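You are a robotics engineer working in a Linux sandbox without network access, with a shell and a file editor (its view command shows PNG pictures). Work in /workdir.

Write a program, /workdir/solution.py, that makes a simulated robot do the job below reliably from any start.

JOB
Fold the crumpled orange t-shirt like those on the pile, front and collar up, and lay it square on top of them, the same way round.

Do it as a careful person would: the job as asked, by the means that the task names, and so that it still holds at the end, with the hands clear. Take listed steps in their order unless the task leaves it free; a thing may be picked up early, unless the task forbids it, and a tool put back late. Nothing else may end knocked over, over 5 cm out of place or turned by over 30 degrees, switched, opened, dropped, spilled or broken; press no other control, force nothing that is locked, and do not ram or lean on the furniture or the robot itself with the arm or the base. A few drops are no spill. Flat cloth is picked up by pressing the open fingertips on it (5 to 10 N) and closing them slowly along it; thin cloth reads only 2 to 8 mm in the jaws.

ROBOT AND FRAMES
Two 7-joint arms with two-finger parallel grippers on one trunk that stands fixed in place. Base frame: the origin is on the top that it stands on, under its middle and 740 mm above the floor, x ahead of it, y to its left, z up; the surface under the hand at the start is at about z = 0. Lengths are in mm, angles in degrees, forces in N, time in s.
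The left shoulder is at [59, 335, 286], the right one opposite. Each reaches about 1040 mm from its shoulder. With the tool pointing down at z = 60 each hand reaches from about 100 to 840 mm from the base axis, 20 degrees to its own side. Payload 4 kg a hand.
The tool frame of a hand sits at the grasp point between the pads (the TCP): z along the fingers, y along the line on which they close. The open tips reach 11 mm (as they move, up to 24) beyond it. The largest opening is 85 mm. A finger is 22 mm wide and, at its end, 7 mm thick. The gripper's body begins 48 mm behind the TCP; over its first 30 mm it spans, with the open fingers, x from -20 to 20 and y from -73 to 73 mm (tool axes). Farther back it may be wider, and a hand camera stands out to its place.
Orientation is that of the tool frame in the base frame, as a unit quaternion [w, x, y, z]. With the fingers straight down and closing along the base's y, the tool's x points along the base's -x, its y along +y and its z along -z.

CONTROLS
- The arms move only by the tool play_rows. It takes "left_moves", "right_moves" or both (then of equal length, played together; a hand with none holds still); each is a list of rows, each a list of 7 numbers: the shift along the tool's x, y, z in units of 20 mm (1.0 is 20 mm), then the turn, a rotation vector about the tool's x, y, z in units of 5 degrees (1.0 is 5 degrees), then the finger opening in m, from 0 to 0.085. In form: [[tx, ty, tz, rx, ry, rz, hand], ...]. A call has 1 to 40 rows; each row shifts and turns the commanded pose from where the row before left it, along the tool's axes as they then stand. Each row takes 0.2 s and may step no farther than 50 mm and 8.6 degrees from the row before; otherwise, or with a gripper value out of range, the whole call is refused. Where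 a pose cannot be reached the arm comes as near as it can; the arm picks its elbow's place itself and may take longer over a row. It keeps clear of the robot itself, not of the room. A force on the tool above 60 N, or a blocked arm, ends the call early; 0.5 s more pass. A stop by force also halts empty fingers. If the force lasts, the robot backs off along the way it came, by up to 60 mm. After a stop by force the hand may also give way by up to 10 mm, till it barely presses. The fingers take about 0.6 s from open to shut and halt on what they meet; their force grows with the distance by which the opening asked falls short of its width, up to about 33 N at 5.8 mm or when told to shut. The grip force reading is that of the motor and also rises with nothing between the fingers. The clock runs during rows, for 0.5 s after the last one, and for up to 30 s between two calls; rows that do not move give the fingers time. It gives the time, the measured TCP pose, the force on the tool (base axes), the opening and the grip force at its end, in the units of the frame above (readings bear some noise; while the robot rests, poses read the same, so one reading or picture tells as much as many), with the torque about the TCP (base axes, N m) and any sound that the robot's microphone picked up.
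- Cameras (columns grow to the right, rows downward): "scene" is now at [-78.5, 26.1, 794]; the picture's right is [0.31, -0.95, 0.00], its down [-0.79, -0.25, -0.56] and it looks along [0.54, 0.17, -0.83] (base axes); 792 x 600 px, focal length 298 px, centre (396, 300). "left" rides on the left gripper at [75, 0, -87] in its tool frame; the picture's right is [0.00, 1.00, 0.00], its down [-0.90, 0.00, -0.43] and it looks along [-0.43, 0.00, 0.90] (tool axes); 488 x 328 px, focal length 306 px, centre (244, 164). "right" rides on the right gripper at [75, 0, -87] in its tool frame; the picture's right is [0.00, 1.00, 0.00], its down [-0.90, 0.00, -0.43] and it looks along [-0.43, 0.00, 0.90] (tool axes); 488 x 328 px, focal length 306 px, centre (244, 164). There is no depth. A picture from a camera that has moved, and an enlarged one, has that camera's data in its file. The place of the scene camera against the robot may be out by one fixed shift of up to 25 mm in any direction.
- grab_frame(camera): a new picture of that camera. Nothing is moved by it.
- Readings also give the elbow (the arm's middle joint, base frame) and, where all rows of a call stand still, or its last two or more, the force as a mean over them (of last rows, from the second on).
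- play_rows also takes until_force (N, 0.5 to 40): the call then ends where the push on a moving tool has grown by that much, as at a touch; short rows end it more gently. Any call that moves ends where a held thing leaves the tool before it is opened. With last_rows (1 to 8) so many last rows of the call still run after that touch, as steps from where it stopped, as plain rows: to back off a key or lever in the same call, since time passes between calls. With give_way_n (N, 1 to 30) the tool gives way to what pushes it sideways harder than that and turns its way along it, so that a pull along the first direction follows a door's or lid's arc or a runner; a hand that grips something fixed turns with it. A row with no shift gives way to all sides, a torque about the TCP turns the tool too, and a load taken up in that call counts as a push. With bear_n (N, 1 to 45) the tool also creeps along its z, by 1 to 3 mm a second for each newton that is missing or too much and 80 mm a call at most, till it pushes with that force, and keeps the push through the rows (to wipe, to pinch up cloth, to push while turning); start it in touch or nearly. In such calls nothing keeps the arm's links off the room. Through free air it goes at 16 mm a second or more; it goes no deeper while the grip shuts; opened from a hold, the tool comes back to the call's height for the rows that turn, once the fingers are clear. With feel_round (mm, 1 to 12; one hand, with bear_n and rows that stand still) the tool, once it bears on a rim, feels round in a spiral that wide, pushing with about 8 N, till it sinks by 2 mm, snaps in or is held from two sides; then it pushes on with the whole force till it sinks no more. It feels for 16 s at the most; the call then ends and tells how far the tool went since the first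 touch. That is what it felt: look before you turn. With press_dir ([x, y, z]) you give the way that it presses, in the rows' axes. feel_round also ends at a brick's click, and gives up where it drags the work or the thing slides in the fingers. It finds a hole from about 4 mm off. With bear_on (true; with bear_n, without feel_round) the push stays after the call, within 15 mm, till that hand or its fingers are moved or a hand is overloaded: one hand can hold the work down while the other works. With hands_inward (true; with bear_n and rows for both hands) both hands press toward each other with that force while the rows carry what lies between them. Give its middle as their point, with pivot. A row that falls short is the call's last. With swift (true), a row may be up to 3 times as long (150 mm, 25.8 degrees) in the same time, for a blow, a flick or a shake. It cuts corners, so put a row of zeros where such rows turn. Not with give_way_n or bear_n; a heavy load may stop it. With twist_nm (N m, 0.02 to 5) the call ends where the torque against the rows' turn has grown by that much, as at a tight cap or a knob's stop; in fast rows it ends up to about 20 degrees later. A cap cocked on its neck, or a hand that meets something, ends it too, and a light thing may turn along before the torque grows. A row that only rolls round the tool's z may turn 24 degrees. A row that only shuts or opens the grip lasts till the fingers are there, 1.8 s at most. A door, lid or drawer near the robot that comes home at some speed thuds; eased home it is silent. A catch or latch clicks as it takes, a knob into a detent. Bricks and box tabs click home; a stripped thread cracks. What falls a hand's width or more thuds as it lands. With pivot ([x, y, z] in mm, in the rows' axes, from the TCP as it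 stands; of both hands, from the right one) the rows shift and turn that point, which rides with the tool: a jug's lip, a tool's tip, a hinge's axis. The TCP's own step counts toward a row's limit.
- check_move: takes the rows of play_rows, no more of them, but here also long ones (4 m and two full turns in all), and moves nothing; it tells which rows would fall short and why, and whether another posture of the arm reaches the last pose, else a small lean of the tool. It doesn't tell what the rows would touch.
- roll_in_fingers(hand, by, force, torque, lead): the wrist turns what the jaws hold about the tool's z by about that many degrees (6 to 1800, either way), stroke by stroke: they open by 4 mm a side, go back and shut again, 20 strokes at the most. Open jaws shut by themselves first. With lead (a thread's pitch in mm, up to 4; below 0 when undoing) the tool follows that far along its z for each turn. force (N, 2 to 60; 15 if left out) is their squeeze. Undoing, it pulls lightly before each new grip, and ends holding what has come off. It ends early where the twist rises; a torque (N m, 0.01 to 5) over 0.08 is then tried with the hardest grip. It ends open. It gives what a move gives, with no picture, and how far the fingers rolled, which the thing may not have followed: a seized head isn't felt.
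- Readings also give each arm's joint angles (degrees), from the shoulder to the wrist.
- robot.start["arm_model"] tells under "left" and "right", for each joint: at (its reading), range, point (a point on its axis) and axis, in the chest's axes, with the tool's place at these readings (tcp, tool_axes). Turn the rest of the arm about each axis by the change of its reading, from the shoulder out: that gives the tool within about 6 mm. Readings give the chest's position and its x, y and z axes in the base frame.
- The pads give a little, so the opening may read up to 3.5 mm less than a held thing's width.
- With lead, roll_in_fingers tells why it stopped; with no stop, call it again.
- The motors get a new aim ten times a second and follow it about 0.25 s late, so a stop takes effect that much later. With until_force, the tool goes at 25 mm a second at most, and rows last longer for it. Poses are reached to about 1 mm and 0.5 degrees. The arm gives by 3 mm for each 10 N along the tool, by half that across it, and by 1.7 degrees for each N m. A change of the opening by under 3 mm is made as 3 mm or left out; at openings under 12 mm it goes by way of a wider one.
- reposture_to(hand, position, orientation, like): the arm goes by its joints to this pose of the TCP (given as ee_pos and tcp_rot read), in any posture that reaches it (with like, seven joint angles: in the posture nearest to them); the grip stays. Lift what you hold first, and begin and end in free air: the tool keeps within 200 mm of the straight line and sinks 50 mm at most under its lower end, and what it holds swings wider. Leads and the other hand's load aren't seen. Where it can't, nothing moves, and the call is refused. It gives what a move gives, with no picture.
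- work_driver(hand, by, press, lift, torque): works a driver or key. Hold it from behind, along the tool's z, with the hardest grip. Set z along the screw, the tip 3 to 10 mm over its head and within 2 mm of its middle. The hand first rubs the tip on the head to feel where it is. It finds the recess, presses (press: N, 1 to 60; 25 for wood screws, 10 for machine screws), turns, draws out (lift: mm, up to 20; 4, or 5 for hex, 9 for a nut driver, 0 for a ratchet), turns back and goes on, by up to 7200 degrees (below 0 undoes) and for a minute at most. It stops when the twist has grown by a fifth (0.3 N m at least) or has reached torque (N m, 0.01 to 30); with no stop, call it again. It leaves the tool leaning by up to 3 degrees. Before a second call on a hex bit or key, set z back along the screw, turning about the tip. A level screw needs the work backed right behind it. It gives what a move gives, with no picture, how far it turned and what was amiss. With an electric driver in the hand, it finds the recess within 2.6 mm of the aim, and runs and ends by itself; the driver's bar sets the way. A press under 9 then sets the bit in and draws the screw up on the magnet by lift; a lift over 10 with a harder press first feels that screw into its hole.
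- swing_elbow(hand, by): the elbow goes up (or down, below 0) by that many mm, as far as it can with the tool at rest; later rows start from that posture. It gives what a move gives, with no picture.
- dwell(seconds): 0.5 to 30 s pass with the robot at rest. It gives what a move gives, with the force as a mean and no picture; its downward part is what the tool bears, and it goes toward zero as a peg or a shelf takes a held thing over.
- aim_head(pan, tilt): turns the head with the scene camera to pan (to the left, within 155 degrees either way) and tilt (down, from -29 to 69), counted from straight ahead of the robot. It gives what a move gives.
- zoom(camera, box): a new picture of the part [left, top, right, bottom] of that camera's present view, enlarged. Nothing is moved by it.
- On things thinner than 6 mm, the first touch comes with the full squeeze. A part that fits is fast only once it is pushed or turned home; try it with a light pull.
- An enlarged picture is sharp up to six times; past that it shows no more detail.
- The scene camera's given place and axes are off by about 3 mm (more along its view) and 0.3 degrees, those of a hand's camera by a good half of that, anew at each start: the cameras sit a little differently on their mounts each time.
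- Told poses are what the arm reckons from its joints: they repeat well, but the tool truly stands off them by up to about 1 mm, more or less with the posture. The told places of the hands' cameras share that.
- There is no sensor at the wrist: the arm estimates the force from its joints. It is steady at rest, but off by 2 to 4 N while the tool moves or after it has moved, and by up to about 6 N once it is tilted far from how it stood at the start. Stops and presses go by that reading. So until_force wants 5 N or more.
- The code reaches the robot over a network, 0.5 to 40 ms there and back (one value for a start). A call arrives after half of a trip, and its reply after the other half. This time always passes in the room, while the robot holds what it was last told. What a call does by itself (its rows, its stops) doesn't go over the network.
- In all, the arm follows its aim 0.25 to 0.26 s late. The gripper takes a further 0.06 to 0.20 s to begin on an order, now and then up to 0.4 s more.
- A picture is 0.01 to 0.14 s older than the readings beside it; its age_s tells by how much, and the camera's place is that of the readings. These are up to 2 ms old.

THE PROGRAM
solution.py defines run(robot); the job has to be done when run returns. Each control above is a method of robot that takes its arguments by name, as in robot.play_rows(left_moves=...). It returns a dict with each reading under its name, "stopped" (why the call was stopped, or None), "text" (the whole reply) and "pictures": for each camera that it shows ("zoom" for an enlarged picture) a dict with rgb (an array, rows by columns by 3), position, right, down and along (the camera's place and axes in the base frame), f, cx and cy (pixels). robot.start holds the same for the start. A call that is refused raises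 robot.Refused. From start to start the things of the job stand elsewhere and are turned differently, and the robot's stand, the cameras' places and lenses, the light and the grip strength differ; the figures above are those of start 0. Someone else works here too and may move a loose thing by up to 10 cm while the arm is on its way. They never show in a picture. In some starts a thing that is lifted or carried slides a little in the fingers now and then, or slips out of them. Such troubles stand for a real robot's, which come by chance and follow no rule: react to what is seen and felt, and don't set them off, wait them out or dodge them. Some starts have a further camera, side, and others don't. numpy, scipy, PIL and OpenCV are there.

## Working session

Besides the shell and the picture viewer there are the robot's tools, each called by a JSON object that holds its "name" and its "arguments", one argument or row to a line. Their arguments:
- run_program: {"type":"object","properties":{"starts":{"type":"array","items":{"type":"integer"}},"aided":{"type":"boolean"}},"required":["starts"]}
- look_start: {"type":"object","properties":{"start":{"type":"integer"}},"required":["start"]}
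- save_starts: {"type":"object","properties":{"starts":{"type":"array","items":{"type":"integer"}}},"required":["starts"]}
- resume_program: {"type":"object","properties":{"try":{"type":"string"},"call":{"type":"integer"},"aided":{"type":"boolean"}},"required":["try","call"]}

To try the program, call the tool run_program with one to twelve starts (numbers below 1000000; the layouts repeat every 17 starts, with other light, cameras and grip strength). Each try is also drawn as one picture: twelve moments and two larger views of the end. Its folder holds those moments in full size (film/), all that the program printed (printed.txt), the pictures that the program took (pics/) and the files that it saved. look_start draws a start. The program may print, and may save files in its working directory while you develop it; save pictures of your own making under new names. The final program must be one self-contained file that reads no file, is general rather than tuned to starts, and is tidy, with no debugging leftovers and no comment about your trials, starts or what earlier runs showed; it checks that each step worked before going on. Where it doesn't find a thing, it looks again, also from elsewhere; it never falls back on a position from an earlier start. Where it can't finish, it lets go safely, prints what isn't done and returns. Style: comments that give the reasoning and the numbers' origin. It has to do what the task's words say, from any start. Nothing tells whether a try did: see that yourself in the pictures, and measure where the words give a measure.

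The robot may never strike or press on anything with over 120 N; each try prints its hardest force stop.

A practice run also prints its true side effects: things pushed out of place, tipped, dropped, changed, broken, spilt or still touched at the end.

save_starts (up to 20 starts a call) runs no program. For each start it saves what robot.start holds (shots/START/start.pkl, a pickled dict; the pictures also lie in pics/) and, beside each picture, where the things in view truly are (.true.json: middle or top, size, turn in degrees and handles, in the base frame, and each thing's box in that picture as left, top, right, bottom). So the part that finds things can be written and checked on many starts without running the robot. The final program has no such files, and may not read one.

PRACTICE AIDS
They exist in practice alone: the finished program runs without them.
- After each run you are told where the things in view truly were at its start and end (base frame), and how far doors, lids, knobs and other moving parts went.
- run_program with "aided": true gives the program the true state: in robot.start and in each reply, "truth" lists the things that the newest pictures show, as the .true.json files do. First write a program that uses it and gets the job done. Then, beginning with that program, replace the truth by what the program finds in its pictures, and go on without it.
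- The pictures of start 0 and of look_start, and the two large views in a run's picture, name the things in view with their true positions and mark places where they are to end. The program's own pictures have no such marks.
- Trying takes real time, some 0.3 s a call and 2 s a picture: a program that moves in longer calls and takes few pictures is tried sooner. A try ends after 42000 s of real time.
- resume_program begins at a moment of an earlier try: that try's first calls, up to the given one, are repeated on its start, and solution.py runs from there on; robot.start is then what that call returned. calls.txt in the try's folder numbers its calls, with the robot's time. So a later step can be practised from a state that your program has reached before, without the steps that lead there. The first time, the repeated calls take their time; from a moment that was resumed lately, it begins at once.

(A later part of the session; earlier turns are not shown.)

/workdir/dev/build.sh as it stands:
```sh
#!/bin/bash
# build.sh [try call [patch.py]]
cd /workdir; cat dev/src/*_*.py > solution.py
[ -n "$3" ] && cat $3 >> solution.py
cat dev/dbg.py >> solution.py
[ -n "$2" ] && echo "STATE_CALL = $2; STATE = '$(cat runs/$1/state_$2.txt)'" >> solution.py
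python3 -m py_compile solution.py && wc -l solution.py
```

```bash
cd /workdir/dev; cat src/d_view.py src/e_room.py src/g_shirt.py
```

```text
# ------------------------------------------------------------------- views
# All seeing is done with the hand cameras, whose places are known best.  Their
# pictures are mapped onto a plan of the table: row = y, column = x.
CELL, PLAN_ORIGIN, PLAN_SIZE = 2., np.array([-600., -1200]), (900, 1200)
# Picture axes in the tool frame: right, down, along.
CAMERA_AXES = np.array([[0, 1, 0], [-.9017, 0, -.4323], [-.4323, 0, .9017]])
FIELD = np.array([.77, .51])       # slopes of the picture's edges, less a small margin


def cells_to_mm(cells):
    return PLAN_ORIGIN + CELL * np.asarray(cells, float)


def look_up(plan, xy):
    """Values of a plan at points; those outside it get the value at its rim."""
    column, row = np.moveaxis(np.clip(np.rint((xy - PLAN_ORIGIN) / CELL), 0, np.array(PLAN_SIZE) - 1).astype(int), -1, 0)
    return plan[row, column]


def filled(polygon):
    plan = np.zeros(PLAN_SIZE[::-1], np.uint8)
    return cv2.fillPoly(plan, [np.rint((polygon - PLAN_ORIGIN) / CELL).astype(np.int32)], 1) > 0


def distance_to(mask):
    return CELL * np.minimum(cv2.distanceTransform((~mask).astype(np.uint8), cv2.DIST_L2, 5), 1000)


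def opened(mask, width):
    """A mask without its parts that are narrower than this."""
    return cv2.morphologyEx(mask.astype(np.uint8), cv2.MORPH_OPEN, np.ones([int(width / CELL) | 1] * 2)) > 0


def outlines(mask, least):
    """Outer outlines of the patches of at least this area, largest first."""
    found = cv2.findContours(mask.astype(np.uint8), cv2.RETR_EXTERNAL, cv2.CHAIN_APPROX_NONE)[0]
    found = sorted(found, key=cv2.contourArea, reverse=True)
    return [cells_to_mm(c[:, 0]) for c in found if cv2.contourArea(c) * CELL ** 2 >= least]


def area(outline):
    return cv2.contourArea(outline.astype(np.float32))


def covering(hand, poses):
    """Centres and radii of balls that cover an arm; the first seven are its upper arm."""
    balls = posture(hand, poses)[0]
    chain = np.concatenate([np.broadcast_to(SHOULDER[hand], balls[..., :1, :].shape), balls[..., :9, :]], -2)
    _, y, z = tool_axes(poses)
    links = [chain[..., i // 2, :] / 2 + chain[..., (i + 1) // 2, :] / 2 for i in range(19)]
    fingers = [poses[..., :3] - back * z + side * (poses[..., 6:] / 2 + 5) * y for back in (8, 30, 52) for side in (-1, 1)]
    return np.concatenate([np.stack(links + fingers, -2), balls[..., 9:FINGERS, :]], -2), np.array([62] * 19 + [18] * 6 + [38] * 4)


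def blocked(eye, rays, centres, radii):
    """Which lines of sight meet a ball."""
    centres = centres - eye[..., None, :]
    grazing = np.sqrt(np.maximum(dot(centres, centres) - radii ** 2, 0))
    return (rays / length(rays)[..., None] @ np.swapaxes(centres, -1, -2) > grazing[..., None, :]).any(-1)


def unhidden(hand, poses, eye, axes, rays):
    """Which lines of sight of a hand's camera miss its fingers, its arm and the robot's posts."""
    slopes = rays @ np.swapaxes(axes, -1, -2)
    across, down = np.moveaxis(slopes[..., :2] / np.maximum(slopes[..., 2:], 1e-3), -1, 0)
    # The fingers rise from the lower edge of the picture; their tips are 125 mm from the lens.
    opening = poses[..., 6:]
    beside = abs(across) - opening / 2 / 125 + .01
    hidden = (down > .125 - (OPEN - opening) / 1200) & (beside > 0) & (beside < .08 + down)
    posts = np.array([(x, y, z, radius + 12) for x, y, radius, top in POSTS for z in range(0, top, 35)], float)
    centres, radii = covering(hand, poses)
    return ~(hidden | blocked(eye, rays, posts[:, :3], posts[:, 3]) | blocked(eye, rays, centres[..., :7, :], radii[:7]))


def sights(hand, poses, points):
    """The camera's place at these poses, its rays to the points, and which of them it shows."""
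    tcp, tool = tool_frame(poses)
    eye, axes = tcp + tool @ CAMERA_AT, CAMERA_AXES @ np.swapaxes(tool, -1, -2)
    rays = points - eye[..., None, :]
    slopes = rays @ np.swapaxes(axes, -1, -2)
    return eye, rays, (abs(slopes[..., :2]) < FIELD * slopes[..., 2:]).all(-1) & unhidden(hand, poses, eye, axes, rays)


def vantages(hand, centre):
    """Poses all over the hand's reach from which its camera looks at a point of the table."""
    turn, radius, z, roll = grid((-75, -45, -22, 0, 22, 45, 75), range(200, 701, 70), range(250, 571, 80), range(-135, 136, 45)).T
    course = np.clip(heading(hand, centre) + turn, *{'left': (-70, 115), 'right': (-115, 70)}[hand])    # in front of the posts
    poses = np.c_[around(hand, course, radius), z, course + roll, np.zeros((len(z), 2)), np.full(len(z), OPEN)]
    for _ in range(3):
        tcp, tool = tool_frame(poses)
        eye = tcp + tool @ CAMERA_AT
        away = centre - eye[:, :2]
        # The camera looks 26 degrees toward the fingers; the free part of its picture is 5 degrees above that.
        poses[:, 4:6] = unit(bearing(away)) * np.degrees(np.arctan2(length(away), eye[:, 2]))[:, None] + 21 * unit(poses[:, 3])
    return poses[length(poses[:, 4:6]) < 62]


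class View:
    """A picture of a hand camera, without the parts that show the robot itself."""

    def __init__(self, picture, hand, poses):
        self.eye, self.focal = np.array(picture['position'], float), picture['f']
        self.axes = np.array([picture[k] for k in ('right', 'down', 'along')], float)
        # Pixel indices name pixel centres, half a pixel in from the picture's own coordinates.
        self.centre = np.array([picture['cx'], picture['cy']]) - .5
        self.colour = cv2.GaussianBlur(picture['rgb'].astype(np.float32), (0, 0), .8) + 1
        height, width = self.colour.shape[:2]
        rays = at(grid(range(2, width, 4), range(2, height, 4)) - self.centre, self.focal) @ self.axes
        clear = (unhidden(hand, poses[hand], self.eye, self.axes, rays)
                 & ~blocked(self.eye, rays, *covering(OTHER[hand], poses[OTHER[hand]])))
        clear = clear.reshape(len(range(2, width, 4)), -1).T
        self.valid = cv2.resize(clear.astype(np.float32), (width, height)) > .9
        red, green, blue = np.moveaxis(self.colour, -1, 0)
        # Ratios of the channels hold in light and shade, but not from one light or camera to the next.  The
        # cloth has 27 to 45 % as much blue as red and the table 2.2 times that, so the limit is set between them.
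        warm = self.valid & (red > 25) & (green > .42 * red) & (green < .9 * red)
        sure = (blue / red)[warm & (blue < .48 * red)]
        self.orange = warm & (blue < red * (min(1.45 * np.median(sure), .61) if len(sure) > 600 else .48))

    def plan(self, image, height=0):
        """An image of this view on the plan, taken to lie at that height; 0 where it is not seen."""
        steps = np.stack([(CELL, 0, 0), (0, CELL, 0), at(PLAN_ORIGIN, height) - self.eye], 1)
        lens = np.array([[self.focal, 0, self.centre[0]], [0, self.focal, self.centre[1]], [0, 0, 1]])
        return cv2.warpPerspective(image.astype(np.float32), lens @ self.axes @ steps, PLAN_SIZE,
                                   flags=cv2.INTER_LINEAR | cv2.WARP_INVERSE_MAP)

    def sample(self, image, points):
        """Values of an image at points in the room, and whether the view shows these."""
        slopes = (points - self.eye) @ self.axes.T
        where = (self.centre + self.focal * slopes[:, :2] / np.maximum(slopes[:, 2:], 1)).astype(np.float32)[None]
        values, shown = (cv2.remap(i.astype(np.float32), where, None, cv2.INTER_LINEAR)[0] for i in (image, self.valid))
        return values, shown > .99

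    def ground(self):
        """The point of the table's plane behind each pixel."""
        rays = at(np.moveaxis(np.indices(self.valid.shape)[::-1], 0, -1) - self.centre, self.focal) @ self.axes
        return self.eye[:2] - rays[..., :2] * self.eye[2] / np.minimum(rays[..., 2:], -1)

    def shirt(self):
        """The orange cloth with its print and the blur round its edge."""
        return ndimage.maximum_filter(ndimage.binary_fill_holes(self.orange), 19)

    def seen(self, height=0):
        return self.plan(self.valid, height) > .99


# -------------------------------------------------------------------- room

def blend(views, image_of, height=0):
    """Mean of an image over the views on the plan, and where any of them sees."""
    total, count = 0, 0
    for view in views:
        seen = view.seen(height)
        total, count = total + (view.plan(image_of(view), height).T * seen.T).T, count + seen
    return (total.T / np.maximum(count, 1).T).T, count > 0


def find_table(views):
    """The table's four edges as (outward normal, offset), and those of them that are walls.

    An edge lies in the table's plane, so it falls on the same line in all views,
    and it is darker on its outer side: the floor, or the shadow in the seam to a
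    wall.  Beyond a seam it gets bright again, and that tells the walls.
    """
    slope, count = 0, 0
    for view in views:
        shade = cv2.GaussianBlur(view.plan(np.log(view.colour.sum(-1))), (0, 0), 1.5)
        seen = cv2.erode(view.seen().astype(np.uint8), np.ones((11, 11)))
        slope, count = slope + np.stack(np.gradient(shade)[::-1], -1) * seen[..., None], count + seen
    darker = -slope / np.maximum(count, 1)[..., None] / CELL
    rows, columns = np.nonzero(length(darker) > .008)       # 0.8 % a mm: above stains and soft shadows
    points, normals = cells_to_mm(np.c_[columns, rows]), bearing(darker[rows, columns])
    feet = np.array(POSTS, float)[:3, :2]

    def line(angle):
        offsets = points[abs(wrap(normals - angle)) < 12] @ unit(angle)
        votes, bins = np.histogram(offsets, np.arange((feet @ unit(angle)).max() + 35, 1500, 4))
        votes = np.convolve(votes, (1, 2, 1), 'same')
        return votes.max(), bins[votes.argmax()] + 2

    turn = max(np.arange(0, 90, .5), key=lambda a: sum(line(a + side)[0] for side in (0, 90, 180, 270)))
    edges = [(unit(turn + side), line(turn + side)[1]) for side in (0, 90, 180, 270)]
    corners = np.array([n * d + m * e for (n, d), (m, e) in zip(edges, edges[1:] + edges[:1])])
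    light, seen = blend(views, lambda view: view.colour.sum(-1))
    walls = []
    for (normal, offset), a, b in zip(edges, np.roll(corners, 1, 0), corners):
        spots = np.linspace(a, b, 60)[:, None] + np.array([4, 8, 12, 60])[:, None] * normal
        values = look_up(light, spots)[look_up(seen, spots).all(1)]
        if len(values) > 10 and np.median(values[:, :3].min(1) / values[:, 3]) < .85:
            walls.append((normal, offset + 8))
    return corners, walls


def rectangle(outline, near):
    """Frame at the centre of the least rectangle round an outline, turned least from `near`; its size."""
    centre, _, angle = cv2.minAreaRect(outline.astype(np.float32))
    frame = np.array([*centre, near + wrap(angle - near, 90)])
    return frame, np.ptp(to_local(frame, outline), axis=0)


class Pile:
    """The folded shirts: a frame at their middle with y toward the collar, their size and height."""

    def __init__(self, frame, size, top):
        self.frame, self.size, self.top = frame, size, top
        self.body = size - (7, 12)       # what to fold to: folds spread a little, and the collar's points stand out

    def local(self, margin=0):
        half = self.size / 2 + margin
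        return box(half[0], -half[1], half[1])

    def outline(self, margin=0):
        return to_world(self.frame, self.local(margin))


class Room:
    """The table, its walls, and what stands on it apart from the orange shirt."""

    def __init__(self, views):
        self.corners, self.walls = find_table(views)
        self.top = filled(self.corners)
        self.to_edge = distance_to(~self.top) - distance_to(self.top)
        # What the survey could not see counts as taken, except right round the robot's own posts.
        self.things = np.zeros_like(self.top)
        posts = np.any([filled(box(105, -105, 105) + (x, y)) for x, y, _, _ in POSTS[:3]], 0)
        self.blind = opened(self.top & ~np.any([view.seen() for view in views], 0) & ~posts, 50)
        self.note(views)

    def tint(self, view):
        """Colour of each pixel as against the bare table's, whatever the light and the camera's cast."""
        tint = np.log(view.colour[..., ::2] / view.colour[..., 1:2])
        on_table = look_up(self.top, view.ground()) & view.valid & ~view.orange
        if on_table.sum() < 2000:
            return np.zeros_like(tint)
        light = view.colour.sum(-1)
        return tint - np.median(tint[on_table & (light >= np.median(light[on_table]))], 0)

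    def foreign(self, views, height):
        """Where the views show something that is not the table, and where the shirt does not hide that.

        The table's own tint varies by 0.05; a pale blue basket differs from it by 0.2.
        """
        other = blend(views, lambda view: (length(self.tint(view)) > .13) & ~view.shirt(), height)[0]
        shown = blend(views, lambda view: ~view.shirt(), height)[0]
        return opened((other > shown / 2) & (shown > .3) & (self.to_edge > 12), 14), shown > .3

    def note(self, views):
        """Bring the plan of the things up to date where these views see."""
        foreign, shown = self.foreign(views, 20)
        self.things = opened(np.where(shown, foreign, self.things), 14)
        self.outlines = [cv2.convexHull(o.astype(np.float32))[:, 0].astype(float) for o in outlines(self.things, 2500)]
        self.to_things = distance_to(np.any([self.blind] + [filled(o) for o in self.outlines], 0))

    def cramp(self, cloth):
        """How tight it is for cloth to lie at these points."""
        to_posts = np.min([length(cloth - (x, y)) - radius for x, y, radius, _ in POSTS[:3]], 0)
        return (excess(look_up(self.to_edge, cloth).min(-1), 45, -5) + excess(to_posts.min(-1), 45, 5)
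                + excess(look_up(self.to_things, cloth).min(-1), 70, 15))

    def pile_outline(self):
        """The thing whose size is most like that of a shirt folded in thirds and in half."""
        misfits = [abs(np.log(np.sort(rectangle(o, 0)[1]) / (.58 * 2 * HEM, NECK[1] / 2))).max() for o in self.outlines]
        return self.outlines[np.argmin(misfits)] if misfits and min(misfits) < .25 else None

    def measure_pile(self, view, near, top):
        """The top shirt of the pile, from a view that shows all four sides; None if it does not."""
        tint = view.plan(self.tint(view), top - 6)        # its rounded rim lies a little below its top
        seen = view.seen(top - 6)
        known = filled(near) & seen & (length(tint) > .13) & (view.plan(view.shirt(), top - 6) < .5)
        if known.sum() * CELL ** 2 < 5000:
            return None
        colour = np.median(tint[known], 0)
        same = opened(seen & (length(tint - colour) < length(colour) / 2) & (self.to_edge > 0), 6)
        found = [o for o in outlines(same, 15000) if length(o.mean(0) - near.mean(0)) < 200]
        if not found or np.mean(look_up(distance_to(~seen), found[0]) < 6) > .15:       # a whole side is 22 %
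            return None
        frame, size = rectangle(found[0], 0)
        if size[0] > size[1]:
            frame, size = rectangle(found[0], frame[2] + 90)
        # A print sits on the chest, and that lies toward the fold, away from the collar.
        printed = (distance_to(~filled(found[0])) > 8) & ~same
        if printed.sum() * CELL ** 2 < 300:
            return None
        if to_local(frame, cells_to_mm(np.argwhere(printed)[:, ::-1])).mean(0)[1] > 0:
            frame[2] = wrap(frame[2] + 180)
        return Pile(frame, size + 10, top)                # the rim's last 5 mm are lost in its shadow


# ------------------------------------------------------------------- shirt
HALF_OUTLINE = np.array([(0, 0), (HEM, 0), ARMPIT, SLEEVE, SEAM, NECK, NAPE], float)
BODY = border(np.r_[HALF_OUTLINE, HALF_OUTLINE[-2:0:-1] * (-1, 1)], 12)
BODY = BODY[(BODY[:, 1] < ARMPIT[1] - 25) | (abs(BODY[:, 0]) < 100)]     # the sleeves lie differently each time
PRINT = 2750       # the area of the picture on its chest
POINTS = 8         # how far the collar's points stand out of a folded shirt
DISC = np.array([spot for spot in grid(*[range(-48, 49, 6)] * 2) if length(spot) < 50])


class Shirt:
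    """The orange shirt as seen from above.  Where views overlap, the earlier one counts."""

    def __init__(self, views, room, height):
        self.views = views
        cloth = seen = np.zeros(PLAN_SIZE[::-1], bool)
        for view in views:
            cloth, seen = np.where(seen, cloth, view.plan(view.orange, height) > .5), seen | view.seen(height)
        cloth &= seen & (room.to_edge > -100)
        found = outlines(~opened(~cloth, 6), 3000)
        self.found = bool(found)
        if not found:
            return
        self.trace(found[0])
        inside = filled(found[0])
        self.whole = look_up(distance_to(~seen), self.outline).min() > 6
        self.to_print = distance_to(~cloth & inside)
        self.print = cells_to_mm(np.argwhere(opened(inside & seen & ~cloth, 8))[:, ::-1])
        self.shows_print = len(self.print) * CELL ** 2 > PRINT / 4

    def trace(self, line):
        """Note the outline, anticlockwise and with a point every 2 mm, and its corners and notches."""
        self.depth = distance_to(~filled(line)) - distance_to(filled(line))       # negative outside the cloth
        line = line[::-1] if cv2.contourArea(line.astype(np.float32), True) < 0 else line
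        line = ndimage.gaussian_filter1d(line, 1.5, axis=0, mode='wrap')
        along = np.cumsum(length(line - np.roll(line, 1, 0)))
        line = self.outline = np.stack([np.interp(np.arange(0, along[-1], CELL), along, c, period=along[-1]) for c in line.T], 1)
        bend = wrap(bearing(np.roll(line, -18, 0) - line) - bearing(line - np.roll(line, 18, 0)))
        self.corners, self.notches = (np.flatnonzero((b > 45) & (b == ndimage.maximum_filter1d(b, 41, mode='wrap')))
                                      for b in (bend, -bend))

    def inward(self, point):
        """The bearing into the cloth from a point of its outline."""
        return bearing(DISC[look_up(self.depth, point + DISC) > 0].mean(0))

    def farthest(self, point):
        return self.outline[np.argmax(length(self.outline - point))]

    def neighbours(self, frame):
        """Two tips to hold next, after a lay by two others that ended on the x axis of this frame.

        The shirt falls open when it hangs from two neighbours among its sleeves and hem corners.
        """
        line, count = self.outline, len(self.outline)
        x, y = to_local(frame, line).T
        ends = {way: line[np.argmax(-way * x - y)] for way in (1, -1)}      # reached along the outline either way
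        free = self.corners[y[self.corners] > 90]
        # A free sleeve has a corner within 110 mm of its armpit's notch; on the hem's side there is none so near.
        cuffs = [(way * (corner - notch) % count * CELL, notch, way)
                 for notch in self.notches[y[self.notches] > 70] for corner in free for way in (1, -1)]
        if not cuffs or min(cuffs)[0] > 110:
            lowest = line[max(free, key=y.__getitem__, default=np.argmax(y))]
            return lowest, min(ends.values(), key=lambda end: abs(length(end - lowest) - 2 * HEM))
        _, notch, way = min(cuffs)
        along = way * (free - notch) % count * CELL
        cuff = line[free[np.argmax(along * (along < 170))]]                 # the cuff's upper corner
        # The end that was held beyond its shoulder is the other sleeve if it is far off, or else the neck.
        if length(ends[way] - cuff) > 320:
            return cuff, ends[way]
        return cuff, next((tip for tip in line[free[np.argsort(-along)]] if length(tip - cuff) > 220), ends[-way])

    def edge(self, frame, axis, sign, where):
        """How far the cloth reaches along an axis of a frame, in a finger's width round `where` on the other axis."""
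        local = to_local(frame, self.outline)
        off = abs(local[:, 1 - axis] - where)
        return np.max(sign * local[off < off.min() + 5, axis])

    def cuff(self, frame, side):
        """The upper corner of a sleeve of the flat shirt."""
        return self.outline[np.argmax(to_local(frame, self.outline) @ (side, .5))]

    def askew(self, frame):
        """Whether a sleeve is tucked in or the collar is off the middle: the body, a tube, has rolled off its seams."""
        x = to_local(frame, self.outline)[:, 0]
        collar = np.subtract(*[self.edge(frame, 0, side, NAPE[1] - 5) for side in (1, -1)]) / 2
        return min(x.max(), -x.min()) < HEM + 12 or abs(collar) > 21

    def droops(self, frame):
        """Whether a shoulder has a pleat; smooth, it reaches out 165 mm just below its seam."""
        return min(self.edge(frame, 0, side, SEAM[1] - 12) for side in (1, -1)) < 146

    def side_grips(self, frame, side, sleeve_hand):
        """Grips on one side of the flat shirt: on the sleeve's tip and on the hem's corner."""
        sleeve = to_local(frame, self.cuff(frame, side))[1] - 14
        return take_side(side, sleeve_hand, *[(self.edge(frame, 0, side, y), y) for y in (sleeve, 14)])

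    def hem(self):
        """The hem's frame and half width if it lies open: a straight edge of its length between square corners."""
        line, count, corners = self.outline, len(self.outline), self.corners
        best = None, 1
        for a, b in ((a, b) for a in corners for b in corners if 1.55 * HEM < length(line[b] - line[a]) < 2.15 * HEM):
            frame = np.array([*(line[a] + line[b]) / 2, bearing(line[b] - line[a])])
            local = to_local(frame, np.roll(line, -a, 0))
            end = (b - a) % count
            sides = local[-np.arange(20, 70)] - local[0], local[(end + np.arange(20, 70)) % count] - local[end]
            misfit = max(abs(local[:end, 1]).max() / 30, abs(wrap(bearing(np.concatenate(sides)) - 90)).max() / 30)
            if misfit < best[1]:
                best = (frame, local[end, 0]), misfit
        return best[0]

    def fit(self, points, frame):
        """The frame near the given one in which these points lie best on the outline, and their misfit.

        The misfit leaves out the worst twentieth of them: a turned-up corner does not count.
        """
        for step in (16, 8, 4, 2, 1):
            frames = frame + grid(*[range(-2, 3)] * 3) * (step, step, step / 4)
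            frame = frames[np.minimum(abs(look_up(self.depth, to_world(frames[:, None], points))), 25).mean(-1).argmin()]
        return frame, np.percentile(abs(look_up(self.depth, to_world(frame, points))), 95)

    def faces_up(self, frame):
        """Whether all the print shows on this frame's middle line, toward -y: a twist or a loose flap hides some."""
        if len(self.print) * CELL ** 2 < .8 * PRINT:
            return False
        x, y = to_local(frame, self.print).mean(0)
        return abs(x) < 18 and y < -18

    def collar(self, frame):
        """How far the collar is off the middle of the folded shirt: its two points stand out of the edge at +y."""
        xs = np.arange(-110, 111, 2)
        x, y = to_local(frame, self.outline).T
        off = abs(x - xs[:, None])
        top = np.where(off < off.min(1, keepdims=True) + 1.5, y, y.max() - 45).max(1)
        middle, half = grid(range(-40, 41), NECK[0] + np.arange(-6, 4, 3)).T
        inside, points, outside = (np.interp(middle - half - d, xs, top) + np.interp(middle + half + d, xs, top) for d in (-22, 0, 12))
        return middle[np.argmax(points - .75 * inside - .25 * outside)]

    def core(self):
        """The outline without the slivers of light that show round an edge."""
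        return (outlines(opened(self.depth > 0, 8), 0) or [self.outline])[0]

    def squared(self, near):
        """Frame and size of the rectangle that the shirt fills, and by how much its outline strays from that.

        Each side lies where the outline runs along it for the most part.  Whatever sticks out counts;
        the rounded corners and the neck's dip, a tenth of the outline, do not.
        """
        outline = self.core()
        frame = rectangle(outline, near)[0]
        for _ in range(3):
            local = to_local(frame, self.outline)
            sides = np.r_[local.T, -local.T] / np.tile(np.ptp(local, axis=0), 2)[:, None]
            sides = [local[(sides.argmax(0) == i) & (abs(sides[1 - i % 2]) < .4)] for i in range(4)]
            if min(map(len, sides)) < 10:
                return frame, np.ptp(local, axis=0), np.inf
            reach = np.array([np.median(side[:, i % 2]) for i, side in enumerate(sides)])
            slant = np.mean([np.polyfit(side[:, 1], side[:, 0], 1)[0] for side in sides[::2]])
            frame = moved(frame, *(reach[:2] + reach[2:]) / 2, -np.degrees(slant))
        size = reach[:2] - reach[2:]
        beyond = (abs(to_local(frame, outline)) - size / 2).max(1)
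        return frame, size, max(beyond.max(), -np.percentile(beyond, 10))
```

```bash
cd /workdir/dev; cat src/f_plan.py
```

```text
# ----------------------------------------------------------------- strokes
# The shirt's right half, lying flat: x from its middle, y from its hem.  These
# are the measures of the small t-shirt, taken from pictures of it laid out.
HEM, ARMPIT, SLEEVE, SEAM, NECK, NAPE = 160, (161, 252), (205, 360), (130, 392), (50, 428), (0, 413)
CUFFS = 470        # between two hands that hold it taut by its cuffs

# A stroke gives each hand that takes part a list of poses in some frame, as a
# rule a grip and then the way along which the cloth is led.
SPARE = 11         # the outer finger comes down this far outside the cloth's edge
THIN, THICK = 39, 60   # openings for a bare edge and for one with more layers a little way behind it
OVERHANG = 54      # the collar is laid this far past the hem, which makes the front as long as on the pile
AJAR = 13          # down to this opening the fingers close slowly; by then the cloth has risen between them


def grip(edge, inward, opening=THIN, lean=2):
    """The pose of a pinch on an edge: its inner finger stays, its outer one sweeps the edge in.

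    On a stack the fingers lean, so that the outer one is on the table while the
    inner one is on top of the cloth.
    """
    along = unit(inward)
    return pose(np.asarray(edge) + along * (opening - SPARE), max(2.5, .45 * lean), inward + 90, along * lean, opening)


def inward_of(grips):
    """A grip's direction into the cloth and its lean; it always leans that way a little."""
    along = unit(grips[..., 3] - 90)
    lean = dot(grips[..., 4:6], along)
    return along * np.sign(lean)[..., None], abs(lean)


def tipping(grip):
    """A grip's tilt about the line on which the fingers close."""
    return dot(grip[4:6], unit(grip[3]))


def over(grips):
    """Where the open hand waits above a grip."""
    poses = grips.copy()
    poses[..., :3] += at(-inward_of(grips)[0] * grips[..., 6:] / 2, CLEAR)
    return poses


def way(points, inward=90, tilt=(0, 0)):
    return [pose(p[:2], p[2], inward + 90, tilt) for p in points]


def arc(start, end, height, inward, count):
    """Half an ellipse from one point over to another."""
    angles = np.linspace(0, np.pi, count + 1)[1:, None]
    start, end = np.asarray(start, float), np.asarray(end, float)
    return way(start + (end - start) * (1 - np.cos(angles)) / 2 + np.sin(angles) * [0, 0, height], inward)


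def pair(side):
    """Each hand with the sign of its x, given that of the left one."""
    return ('left', side), ('right', -side)


def drag(hand):
    """Hang the shirt from one point and draw it down along -y: its lowest point trails."""
    return {hand: way([(0, 440, 496), (0, 220, 255), (0, 0, 12)])}


def spread(side, span):
    """Hang it from two tips and draw it down along -y, so that it falls open behind the hands."""
    return {h: way([(s * span / 2, 400, 400), (s * span / 2, 200, 200), (s * span / 2, 0, 11)], 90 + 90 * s)
            for h, s in pair(side)}


def take_hem(side, half=HEM, edges=(0, 0)):
    """Grips on the hem's corners; `edges` tells where its edge lies at either hand."""
    return {h: [grip((s * (half - 10), y), 90)] for (h, s), y in zip(pair(side), edges)}


def lay_by_hem(side):
    """The collar touches first; the hands travel the shirt's length, or a pleat would be left across it."""
    return {h: way([(s * (HEM - 12), y, z) for y, z in ((447, 426), (242, 216), (47, 24), (22, 9))]) for h, s in pair(side)}


def take_side(side, sleeve_hand, sleeve=(SLEEVE[0], SLEEVE[1] - 14), hem=(HEM, 14)):
    return {h: [grip((side * x, y), 90 + 90 * side)] for h, (x, y) in ((sleeve_hand, sleeve), (OTHER[sleeve_hand], hem))}


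def fold_side(grips, side, half_width, count=2):
    """Fold one side in by its sleeve and its hem corner.

    At the sleeve the bend takes up 8 mm of cloth; the open hem springs back by as much.
    The sleeve is let go higher up, since the other one may lie there already.
    """
    stroke = {}
    for hand, (first,) in grips.items():
        bend, z = (8, 24) if first[1] > ARMPIT[1] else (0, 11)
        end = side * (2 * half_width + bend) - first[0]
        stroke[hand] = [first, *arc(first[:3], (end, first[1], z), .45 * abs(end - first[0]), 90 + 90 * side, count)]
    return stroke


def tow(side, half_span, distance):
    """Draw the strip nearer by its hem."""
    grips = {h: grip((s * half_span, 0), 90, lean=4) for h, s in pair(side)}
    return {h: [g, *way([(g[0], g[1] - distance, 9)])] for h, g in grips.items()}


def fold_in_half(side, spots):
    """Take the strip by its shoulders, flaps and all, and bring them over to the hem.

    The hands rise and sink at less than 45 degrees, so that they never pull at the half that stays.
    """
    stroke = {}
    for hand, s in pair(side):
        x = spots[s][0] + 2 * s                    # a little wider keeps the collar edge taut
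        stroke[hand] = [grip(spots[s], -90, THICK, 5), *way([(x, 200, 165), (x, THICK - SPARE - OVERHANG, 26)], -90)]
    return stroke


def take_packet(side, half_span, size):
    """Take the folded shirt (frame at its middle, y to the collar) by its fold, so that both halves hang down."""
    return {h: [grip((s * half_span, -size / 2), 90, lean=9),
                *way([(s * half_span, 90 - size / 2, 76), (s * half_span, 180 - size / 2, size + 20)])]
            for h, s in pair(side)}


def lay_packet(side, half_span, size, top):
    """The collar touches first.  The hands sink as fast as they travel, so that nothing slides on what lies below."""
    hang = size - (THIN - SPARE)
    steps = ((-20, hang + 70), (0, hang + 22), (hang / 2, hang / 2 + 24), (hang + 4, 22))
    return {h: way([(s * half_span, size / 2 - y, top + z) for y, z in steps], 90, (0, 15)) for h, s in pair(side)}


def put(frame, stroke):
    """A stroke in a frame, or in each of many frames."""
    return {h: placed(np.asarray(frame)[..., None, :], np.array(poses)) for h, poses in stroke.items()}


def slant(poses):
    """How far the line from the right hand to the left one is turned from lying square across the robot."""
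    return wrap(bearing(np.subtract(poses['left'], poses['right'])) - 90)


def joined(first, second):
    """One stroke after another.  Two hands turn with the line between them, so that the cloth is not wrung."""
    stroke = {}
    for hand in first:
        old = np.array(first[hand])
        new = np.array(np.broadcast_to(second[hand], old.shape[:-2] + second[hand].shape[-2:]))
        if len(first) == 2:
            turn = slant(second) - slant(first)[..., -1:]
        else:
            turn = heading(hand, new) - heading(hand, old)[..., -1:]
        new[..., 3] = old[..., -1:, 3] + turn
        stroke[hand] = np.concatenate([old, new], -2)
    return stroke


def moved(frames, x, y, turn=0):
    return np.concatenate([to_world(frames, np.array([x, y], float)), frames[..., 2:] + turn], -1)


def sideways(frames, end):
    """The shirt's own frame after it was spread by one side, with its hem toward this end of the x axis."""
    return moved(frames, end * 180, HEM - 28, end * 90)


def rate(room, stroke, keep=7):
    """Strain of a stroke with the best tilts and each camera on its better side; and the stroke so done.

    For many frames at once, only the strains are given.
    """
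    fits = {}
    for hand, poses in stroke.items():
        both = np.stack([poses, poses + [0, 0, 0, 180, 0, 0, 0]], -3)
        grips = int(poses[..., 0, 6].max() > 0)
        # Rather than roll the wrist near its stop, a hand twists the tuft that it holds.
        roll = roll_of(hand, both)
        roll += wrap(roll[..., :1]) - roll[..., :1]
        twist = np.clip(np.clip(roll, -135, 135) - roll, -50, 50) * (np.arange(roll.shape[-1]) >= grips)
        both[..., 3] += twist
        if len(stroke) == 2:
            # A camera that stands out toward a near hand needs both hands to lean apart.
            across = (stroke[OTHER[hand]] - poses)[..., None, :, :2]
            facing = (dot(unit(both[..., 3]), across) > .7 * length(across)) & (length(across) < 220)
            both[..., 4:6] += 10 * facing[..., None] * unit(both[..., 3])
        first = both[..., :grips, :]
        parts = [eased(hand, first, room.walls, keep, over(first)), eased(hand, both[..., grips:, :], room.walls, keep)]
        options, balls, strain = (np.concatenate(p, axis) for p, axis in zip(zip(*parts), (-3, -4, -2)))
        middle = np.concatenate([over(first), both[..., grips:, :]], -2)[..., :2]       # the open gripper is 146 mm wide
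        near = excess(look_up(room.to_things, middle), 95, 62) + excess(look_up(room.to_edge, both[..., :2]), 45, 10)
        extra = excess(abs(roll + twist), 150, 170) + (twist / 30) ** 2 + near * (both[..., 2] < 40)
        options[..., grips:, :, :] = both[..., grips:, None, :]      # along the way, the tilts are chosen when it is played
        fits[hand] = options, balls, strain + extra[..., None]
    hands = [h for h in HANDS if h in stroke]
    # The axes are: frames, first camera's side, second one's, poses, first tilt, second tilt.
    total = fits[hands[0]][2][..., :, None, :, :, None]
    if len(hands) == 2:
        total = total + fits['right'][2][..., None, :, :, None, :] + crowding(
            fits['left'][1][..., :, None, :, :, None, :, :], fits['right'][1][..., None, :, :, None, :, :, :])
    each = total.min((-1, -2))
    whole = (each.max(-1) + each.mean(-1)) / 2
    if whole.ndim > 2:
        return whole.min((-1, -2)), None
    sides = np.unravel_index(whole.argmin(), whole.shape)
    tilts = np.array([np.unravel_index(t.argmin(), t.shape) for t in total[sides]]).T
    stroke = {h: fits[h][0][side, np.arange(len(tilt)), tilt] for h, side, tilt in zip(hands, sides, tilts)}
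    for poses in stroke.values():
        # A tipped finger works with the low third of its 22 mm, so the hand is set off till that is on the spot.
        poses[:, :2] += np.clip(tipping(poses[0]), -8, 8) * unit(poses[:, 3])
    return whole.min(), stroke


def least(room, *strokes, keep=1):
    return np.min([rate(room, stroke, keep)[0] for stroke in strokes], 0)


def patch(half_widths):
    """Points that cover a shape given as (y, half width) pairs."""
    rows, widths = np.array(half_widths, float).T
    rows_at = np.unique(np.r_[rows, np.arange(rows[0], rows[-1], 60)])
    return np.array([(share * np.interp(y, rows, widths), y) for y in rows_at for share in np.linspace(-1, 1, 7)])


def best_frame(room, cloth, costs):
    """The frame on the table in which the cloth has room and the strokes strain the arms least."""
    def ranked(frames, keep):
        total = room.cramp(to_world(frames[:, None], cloth))
        for cost, count in zip([None, *costs], np.geomspace(keep, keep / 10, len(costs) + 1)):
            if cost:                               # in portions, which keeps the arrays small
                total = total + np.concatenate([cost(some) for some in np.array_split(frames, len(frames) // 150 + 1)])
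            order = np.argsort(total)[:int(count)]
            frames, total = frames[order], total[order]
        return frames, total

    spots = grid(np.arange(0, 900, 35), np.arange(-800, 800, 35))
    spots = spots[(look_up(room.to_edge, spots) > 0)
                  & (np.max([length(spots - SHOULDER[h][:2]) for h in HANDS], 0) < 1000)]
    frames = np.array([(*spot, turn) for spot in spots for turn in range(0, 360, 10)], float)
    frames, total = ranked(frames[room.cramp(to_world(frames[:, None], cloth)) < 2 * LIMIT], 4000)
    if not len(frames):
        raise Trouble('there is no room on the table')
    frames, total = ranked((frames[:4, None] + grid((-14, 0, 14), (-14, 0, 14), (-4, 0, 4))).reshape(-1, 3), 1000)
    return frames[0], total[0]


DRAGGED = patch(((-25, 40), (250, 125), (480, 100)))
SPREAD = patch(((-30, 240), (200, 230), (365, 170)))
FLAT = patch(((0, HEM), (250, HEM + 10), (360, SLEEVE[0]), (NECK[1], 60)))
STRIP = patch(((0, 92), (NECK[1], 92)))
PACKET = patch(((-45, 120), (230, 120)))
TOWS = (0, *range(40, 221, 15))


class Layout:
    """Where on the table each step is done."""

    def __init__(self, room, pile):
        self.room, self.pile = room, pile
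        _, self.shift, self.side = min(((*self.pile_place(pile, side), side) for side in (-1, 1)), key=lambda found: found[0])
        # Folding in half turns the collar end round, so the hands' sides swap between the two frames.
        self.flat = best_frame(room, FLAT, [
            lambda f: least(room, put(f, lay_by_hem(-self.side))),
            lambda f: np.maximum(*[least(room, put(f, take_hem(side))) for side in (1, -1)]),
            lambda f: self.side_fold(f, 1),
            lambda f: self.side_fold(f, -1),
            self.last_steps])[0]
        self.drags = {h: best_frame(room, DRAGGED, [
            lambda f: least(room, put(f, drag(h))),
            lambda f: least(room, put(f, {h: [grip((0, -20), 90)], OTHER[h]: [grip((0, 470), -90)]})),
            lambda f: least(room, put(f, {OTHER[h]: [grip((0, 280), -90)]}))])[0] for h in HANDS}
        self.spread, _, self.spread_side = min(((*best_frame(room, SPREAD, [
            lambda f: least(room, put(f, spread(side, CUFFS))),
            lambda f: least(room, put(moved(f, 0, 340, 180), take_hem(-side))),
            lambda f: least(room, *[put(sideways(f, end), take_hem(s)) for end in (1, -1) for s in (1, -1)]),
            *[lambda f, h=h, s=s: least(room, put(f, {h: [grip((s * 90, 330), -90 - s * 35)],
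                                                      OTHER[h]: [grip((-s * 190, -22), 90 - s * 25)]}))
              for h, s in pair(side)]]), side) for side in (-1, 1)), key=lambda found: found[1])
        self.planned_cramp = self.cramp()

    def cramp(self):
        places = (self.flat, FLAT), (self.spread, SPREAD), *[(frame, DRAGGED) for frame in self.drags.values()]
        return sum(self.room.cramp(to_world(frame, shape)) for frame, shape in places)

    def outdated(self):
        """Whether something has come to stand in the way since."""
        return self.cramp() > self.planned_cramp + LIMIT

    def onto_pile(self, side, frame):
        return put(frame, lay_packet(side, self.pile.body[0] / 2 - 22, self.pile.body[1], self.pile.top))

    def pile_place(self, pile, side):
        """The least strain of laying the shirt on the pile, and how far the pile must slide along its axes for that."""
        shifts = np.array([(0, 0)] + [unit(a) * d for a in (0, 90, 180, 270) for d in range(40, 321, 40)])
        frames = np.array([moved(pile.frame, *shift) for shift in shifts])
        cost = 6 * (length(shifts) > 0) + length(shifts) / 40 + least(self.room, self.onto_pile(side, frames), keep=4)
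        cost += excess(look_up(self.room.to_edge, to_world(frames[:, None], pile.local())).min(-1), 20, -5)
        return cost.min(), shifts[cost.argmin()]

    def side_fold(self, frames, side):
        return least(self.room, *[put(frames, fold_side(take_side(side, h), side, self.pile.body[0] / 2)) for h in HANDS])

    def finishing(self, frames, distance):
        """Strain of the last steps if the strip is first towed this far."""
        half, size = self.pile.body[0] / 2, self.pile.body[1]
        towed = moved(frames, 0, -distance)
        carry = joined(put(moved(towed, 0, size / 2 - OVERHANG, 180), take_packet(self.side, half - 22, size)),
                       self.onto_pile(self.side, moved(self.pile.frame, *self.shift)))
        carry = {h: poses[..., [0, 2, 3, -1], :] for h, poses in carry.items()}
        cost = least(self.room, put(towed, fold_in_half(-self.side, {s: (s * (half - 25), 420) for s in (1, -1)})), keep=4) + least(self.room, carry, keep=4)
        if distance:
            cost = cost + 2 + least(self.room, put(frames, tow(-self.side, half - 20, distance)), keep=4)
        return cost + self.room.cramp(to_world(towed[..., None, :], STRIP))

    def last_steps(self, frames):
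        return np.min([self.finishing(frames, distance) for distance in TOWS[::4]], 0)
```

```bash
cd /workdir/dev; cat src/h_hands.py; ./build.sh
```

```text
# ------------------------------------------------------------------ skills

def astride(grip, opening):
    """The pose in which a grip's inner finger stands in its place while the hand is open so far."""
    inward, lean = inward_of(grip)
    slope = np.sin(np.radians(lean))
    corner = 9 * abs(np.sin(np.radians(tipping(grip))))     # a tipped finger stands on its corner
    # The outer finger, 7 mm thick, is aimed 1.5 mm into the table; the arm's give makes 5 N of that.
    return changed(grip, -inward * opening / 2, corner + max(grip[2], (opening + 7) * slope - 1.5) - opening / 2 * slope, opening)


def spanned(poses, span):
    """Poses of both hands, moved apart or together to this distance."""
    line = poses['left'][..., :2] - poses['right'][..., :2]
    shift = line * (span / length(line) - 1)[..., None] / 2
    return {h: poses[h] + np.concatenate([sign * shift, 0 * poses[h][..., 2:]], -1) for h, sign in pair(1)}


def bridge(start, end, bulge):
    """A way from some poses to others for hands that hold the shirt: up first, and never farther apart."""
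    share = np.array([0, .15, .3, .5, .7, .85, 1])

    def between(a, b):
        return np.linspace(a, b, 21)[np.rint(20 * share).astype(int)]

    ways = {h: between(start[h], end[h]) for h in start}
    middle = np.mean([way[:, :2] for way in ways.values()], 0)
    middle += unit(bearing(middle)) * bulge * np.sin(np.pi * share)[:, None]
    half = 0
    if len(ways) == 2:
        spans = [length(poses['left'][:2] - poses['right'][:2]) for poses in (start, end)]
        half = unit(90 + between(slant(start), slant(end))) * between(*spans)[:, None] / 2
    for hand, way in ways.items():
        way[:, :2] = middle + half * dict(pair(1))[hand]
        way[:, 2] = np.interp(share, (0, .5), (max(start[hand][2], CLEAR), end[hand][2]))
        way[:, 3] = heading(hand, way) + between(roll_of(hand, start[hand]), wrap(roll_of(hand, end[hand])))
        way[:, 6] = 0
    return {h: list(way) for h, way in ways.items()}


class Hands:
    """Looking, pinching, leading the cloth and letting it go."""

    def __init__(self, robot):
        self.robot, self.arms, self.room, self.holding = robot, Arms(robot), None, []

    def view(self, hand):
        return View(self.robot.grab_frame(camera=hand)['pictures'][hand], hand, self.arms.pose)

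    def sweep(self):
        """Views of the whole table, from poses near the robot and high above what stands there."""
        arms, views = self.arms, []
        if self.room:
            arms.travel(AT_REST)
        arms.move({h: [changed(p, around(h, heading(h, p), 330) - p[:2], z=330)] for h, p in arms.pose.items()})
        for hand in HANDS:
            arms.straighten(hand, lookout(hand, np.clip(heading(hand, arms.pose[hand]), -25, 25), 370, 440, 25))
        for place in [(a, 420, 510, 35) for a in (-50, 0, 45)] + [(a, 290, 450, 4) for a in (45, 0, -60)]:
            # The walls are not known yet, so the hands keep their lean: it holds the wrists back over the robot.
            arms.play(paced({h: np.array(arms.swing(h, lookout(h, *place))) for h in HANDS}, 46))
            views += [self.view(h) for h in HANDS]
        return views

    def effort(self, hand, poses):
        """The price of going to poses: about 0.05 a row."""
        now = self.arms.pose[hand]
        roll = wrap(roll_of(hand, poses)) - roll_of(hand, now)
        return length(poses[:, :3] - now[:3]) / 900 + abs(roll) / 160

    def look_at(self, points):
        """Bring one camera over the points and the other to where it sees the rest; the hands in that order."""
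        options = {}
        for hand in HANDS:
            poses = vantages(hand, points[:, :2].mean(0))
            balls, strain = strain_of(hand, poses, self.room.walls)
            poses, balls, strain = (part[strain < LIMIT / 2] for part in (poses, balls, strain))
            eye, rays, shown = sights(hand, poses, points)
            # Near and steep is best: then the unknown height of the cloth matters least.
            blur = (length(rays) / 500 + 4 * (length(rays[..., :2]) / rays[..., 2]) ** 2).mean(1)
            options[hand] = poses, balls, eye, rays, shown, strain + self.effort(hand, poses), blur
        scores = {h: cost + blur + 30 * (~shown).mean(1) for h, (*_, shown, cost, blur) in options.items()}
        first = min(HANDS, key=lambda h: scores[h].min() if len(scores[h]) else np.inf)
        second = OTHER[first]
        goal, goal_balls, goal_eye, goal_rays, seen = (part[scores[first].argmin()] for part in options[first][:5])
        poses, balls, eye, rays, shown, cost, blur = options[second]
        shown = shown & ~blocked(eye, rays, *covering(first, goal))
        seen = seen & ~blocked(goal_eye, goal_rays, *covering(second, poses))
        score = cost + blur / 8 + 2 * crowding(balls, goal_balls) + (20 * ~seen + 20 * ~(seen | shown) + ~shown).mean(1)
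        self.arms.travel({first: goal, second: poses[score.argmin()]})
        return first, second

    def find_shirt(self, points, height):
        """Look at the shirt where it is expected; if it isn't all there, look where it goes on, or everywhere."""
        views = []
        for _ in range(3):
            for rank, hand in enumerate(self.look_at(at(points, height))):
                views.insert(rank, self.view(hand))
                shirt = Shirt(views, self.room, height)
                if shirt.found and shirt.whole:
                    self.room.note(views[:1])
                    return shirt
            if not shirt.found:
                shirt = Shirt(self.sweep(), self.room, height)
                if not shirt.found:
                    raise Trouble('the orange shirt is nowhere in view')
            middle = shirt.outline.mean(0)
            points = middle + 1.25 * (shirt.outline[::20] - middle)
        return shirt

    def park(self, hand, way):
        """A pose for an idle hand, clear of the other one's way and of the cloth that hangs from that."""
        others = np.concatenate(np.linspace(way[:-1], way[1:], 5))
        angle, radius, z = grid(range(-105, 106, 15), (270, 350, 430), (250, 350, 450)).T
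        now = self.arms.pose[hand]
        poses = np.c_[around(hand, angle, radius), z, angle + np.clip(roll_of(hand, now), -90, 90),
                      unit(angle) * (z[:, None] - 250) / 8, np.full(len(z), OPEN)]
        balls, strain = strain_of(hand, poses, self.room.walls)
        near = crowding(balls[:, None], posture(OTHER[hand], others)[0]) + excess(length(poses[:, None, :2] - others[:, :2]), 350, 120)
        return poses[np.argmin(strain + near.max(1) + self.effort(hand, poses))]

    def easiest(self, strokes, limit=2 * LIMIT):
        """The number of the stroke that strains the arms least, and that stroke with its tilts; None if none will do."""
        ratings = [rate(self.room, stroke) for stroke in strokes]
        choice = int(np.argmin([strain for strain, _ in ratings]))
        return (choice, ratings[choice][1]) if ratings[choice][0] < limit else None

    def approach(self, stroke, goals):
        """Bring hands to where a stroke begins, and an idle one out of its way."""
        for hand, poses in stroke.items():
            if OTHER[hand] not in stroke:
                goals[OTHER[hand]] = self.park(OTHER[hand], [goals[hand], *poses])
        self.arms.travel(goals)

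    def feel(self, hand):
        """Lower a hand till it touches; the height of its fingertips there."""
        now = self.arms.pose[hand]
        if not self.arms.play({hand: [changed(now, z=z) for z in np.arange(now[2] - 5, -12, -5)]}, until_force=6):
            raise Trouble('a hand met nothing on its way down')
        return self.arms.pose[hand][2]

    def height_at(self, point):
        """The height of what stands at a point, by touch."""
        found = self.easiest([{h: pose(point, 40, camera, opening=20)[None]} for h in HANDS for camera in range(0, 180, 30)])
        if not found:
            raise Trouble('no hand reaches the pile')
        (hand, (probe,)), = found[1].items()
        self.approach(found[1], {hand: changed(probe, z=CLEAR)})
        height = self.feel(hand) - 9 * np.sin(np.radians(length(probe[4:6])))
        self.arms.move({hand: [changed(self.arms.pose[hand], z=height + CLEAR)]})
        return height

    def aim(self, hand, grip, shirt):
        """Check from close by that the shirt lies as it was seen, and set the grip on its edge anew."""
        view, (inward, lean) = self.view(hand), inward_of(grip)
        spots = grip[:2] + 1.8 * DISC
        depth = np.where(look_up(shirt.to_print, spots) > 30, look_up(shirt.depth, spots), 0)
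        if all(np.mean(shown & (abs(depth) > 22) & ((cloth > .5) != (depth > 0))) > .05
               for cloth, shown in (view.sample(view.orange, at(spots, height)) for height in (8, 25, 45))):
            raise Trouble('the shirt is not where it was seen')
        edge = grip[:2] - inward * (grip[6] - SPARE)
        spots = edge + turned(grid(range(-16, 17), (-7, 0, 7)), bearing(inward))
        cloth, shown = (part.reshape(-1, 3) for part in view.sample(view.orange, at(spots, 1 + lean)))
        first = np.argmax((cloth > .5).any(1))
        return changed(grip, inward * (first - 16)) if first and shown.all() else grip

    def pinch(self, shirt, stroke, heap):
        """Take hold at a stroke's grips: on edges of the cloth, or on a heap of unknown height."""
        grips = {h: poses[0] for h, poses in stroke.items()}
        self.approach(stroke, {h: over(grip) for h, grip in grips.items()})
        if heap:
            for hand in grips:
                self.feel(hand)
            rows = {h: [changed(self.arms.pose[h], opening=o) for o in np.linspace(grip[6], AJAR, 7)] for h, grip in grips.items()}
        else:
            grips = {h: self.aim(h, grip, shirt) for h, grip in grips.items()}
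            rows = {h: [changed(astride(grip, o), opening=max(o, AJAR)) for o in np.linspace(grip[6], 0, 7)] for h, grip in grips.items()}
            self.arms.play({h: [changed(r[0], z=r[0][2] + up) for up in (62, 26, 7, 0)] for h, r in rows.items()})
        self.holding = list(grips)
        if all(inward_of(grip)[1] < 6 for grip in grips.values()):
            self.arms.play(rows, bear_n=7)
        else:                                      # pressing on the folded shirt would keep the outer finger off the table
            self.arms.play({h: r[1:] for h, r in rows.items()})
        # The order to shut goes by itself: a row that only shuts lasts till the fingers are there.
        self.arms.play({h: [changed(self.arms.pose[h], opening=0)] for h in grips})
        self.check_hold()

    def held(self):
        return [h for h in self.holding if self.arms.holds(h)]

    def check_hold(self):
        if self.held() != self.holding:
            raise Trouble('a hand holds no cloth')

    def carry(self, goals):
        """Bring the cloth to poses of the hands that hold it."""
        start, plans = {h: self.arms.pose[h] for h in goals}, []
        for bulge in (0, 70, -70, 140):
            plans.append(self.arms.plan(bridge(start, goals, bulge), 42))
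            if plans[-1][1] < LIMIT / 2:
                break
        tracks, strain = min(plans, key=lambda plan: plan[1])
        if strain > 2 * LIMIT:
            raise Trouble('no free way for the shirt')
        self.arms.play(tracks)
        self.check_hold()

    def span(self):
        return length(self.arms.pose['left'][:2] - self.arms.pose['right'][:2])

    def hitch(self, hand):
        """How much a hand raises its side of the cloth by leaning along it: that hangs from the finger's upper corner."""
        poses = self.arms.pose
        return 11 * abs(np.sin(np.radians(dot(poses[hand][4:6], unit(slant(poses) + 90)))))

    def stretch(self, span):
        """Draw the hands apart to this span, or till the cloth between them is taut; the span to go on with."""
        if span - self.span() < 8:
            return span
        goals = spanned(self.arms.pose, span)
        count = int((span - self.span()) / 9) + 1
        taut = self.arms.play({h: np.linspace(self.arms.pose[h], goals[h], count + 1)[1:] for h in HANDS}, until_force=5)
        self.check_hold()
        return self.span() - 8 * taut

    def release(self, directions, opening, wipe):
        """Open with the trailing finger standing still, wipe on so far, and rise.

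        Wiping smooths the tuft out and leaves nothing on the fingers, but it draws a loose flap along.
        """
        now, far = self.arms.pose, opening / 2 + wipe
        rows = [(opening / 4, 0), *[(d, 0) for d in np.linspace(opening / 2, far, 4)], (far, 35), (far, 70)]
        self.arms.play({h: [changed(now[h], d * along, now[h][2] + up, np.clip(2 * d, 16, opening)) for d, up in rows]
                        for h, along in directions.items()}, leeway=50)
        self.holding = []

    def lead(self, stroke, step, hang=None, span=None, opening=16, wipe=27):
        """Lead the cloth along a stroke in rows of `step` mm, and let it go.

        It is carried to the pose numbered `hang`, and there stretched to `span` at the most.
        """
        rest = {h: poses[hang or 1:] for h, poses in stroke.items()}
        if hang:
            if hang > 1:
                self.arms.move({h: list(poses[1:hang]) for h, poses in stroke.items()}, step)
            if span:
                rest = spanned(rest, min(span, self.span()))
            self.carry({h: poses[0] for h, poses in rest.items()})
            if span:
                rest = spanned(rest, self.stretch(span))
            rest = {h: poses[1:].copy() for h, poses in rest.items()}
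            if len(rest) == 2:
                for hand, poses in rest.items():
                    poses[:-1, 2] -= self.hitch(hand)
        self.arms.move({h: list(poses) for h, poses in rest.items()}, step)
        self.check_hold()
        self.release({h: unit(bearing(poses[-1] - poses[-2])) for h, poses in stroke.items()}, opening, wipe)

    def lead_alone(self, hand, stroke):
        """Lead the cloth along a stroke with the one hand that still holds it; the other makes way."""
        idle, self.holding = OTHER[hand], [hand]
        stroke = joined({hand: [self.arms.pose[hand]]}, stroke)
        self.arms.move({idle: self.arms.swing(idle, self.park(idle, stroke[hand]))})
        self.lead(stroke, 42, hang=1)

    def let_go(self):
        """After trouble: set down what is still held, open, and lift the hands clear."""
        arms, held = self.arms, self.held()
        self.holding = []
        steps = [lambda: arms.move({h: [changed(arms.pose[h], z=min(arms.pose[h][2], CLEAR))] for h in held})] if held else []
        steps += [lambda: arms.play({h: [changed(p, opening=max(p[6], THIN))] for h, p in arms.pose.items()}),
                  lambda: arms.move({h: [changed(p, z=max(p[2], 1.5 * CLEAR))] for h, p in arms.pose.items()})]
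        for step in steps:
            try:
                step()
            except Trouble as trouble:
                print('while letting go:', trouble)

    def push(self, pile, shift):
        """Slide the pile by the sides of the open fingers, set against its lowest shirt."""
        along, options = unit(bearing(shift)), []
        # The fingers are 22 mm wide.  They lean back a little and reach down as far as they may, so that both meet
        # the lowest shirt and neither meets the one above it.  A hand that has to lean sideways opens less,
        # so that one finger is at most 12 mm higher than the other.
        contact = -along * (abs(along) @ pile.size / 2 + 12)
        spots = to_world(pile.frame, np.array([contact - 22 * along, contact + shift]))
        ahead = pile.frame[2] + bearing(shift)
        for hand, flip, lean, sideways in product(HANDS, (0, 180), (9, 20, 32), range(-21, 22, 7)):
            slopes = np.sin(np.radians([lean, abs(sideways)]))
            opening = min(12 / max(slopes[1], .01) - 14, THICK)
            z = max(9, 3 + slopes @ (11, opening / 2 + 7))
            poses = np.array([pose(spot, z, ahead + flip, turned((lean, sideways), ahead), opening) for spot in spots])
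            strain = strain_of(hand, np.linspace(*poses, 5), self.room.walls)[1].max()
            options.append((strain + (lean - 9) / 6 + abs(sideways) / 7, hand, poses))
        strain, hand, poses = min(options, key=lambda option: option[0])
        if strain > 2 * LIMIT:
            raise Trouble('the pile cannot be pushed from there')
        self.approach({hand: poses}, {hand: changed(poses[0], z=poses[0, 2] + CLEAR)})
        back = changed(poses[1], -22 * unit(ahead))
        for goal, step in ((poses[0], 30), (poses[1], 12), (back, 20), (changed(back, z=CLEAR), 45)):
            now = self.arms.pose[hand]
            self.arms.play({hand: paced({hand: np.array([now, [*goal[:3], *now[3:]]])}, step)[hand][1:]})


1856 solution.py
```

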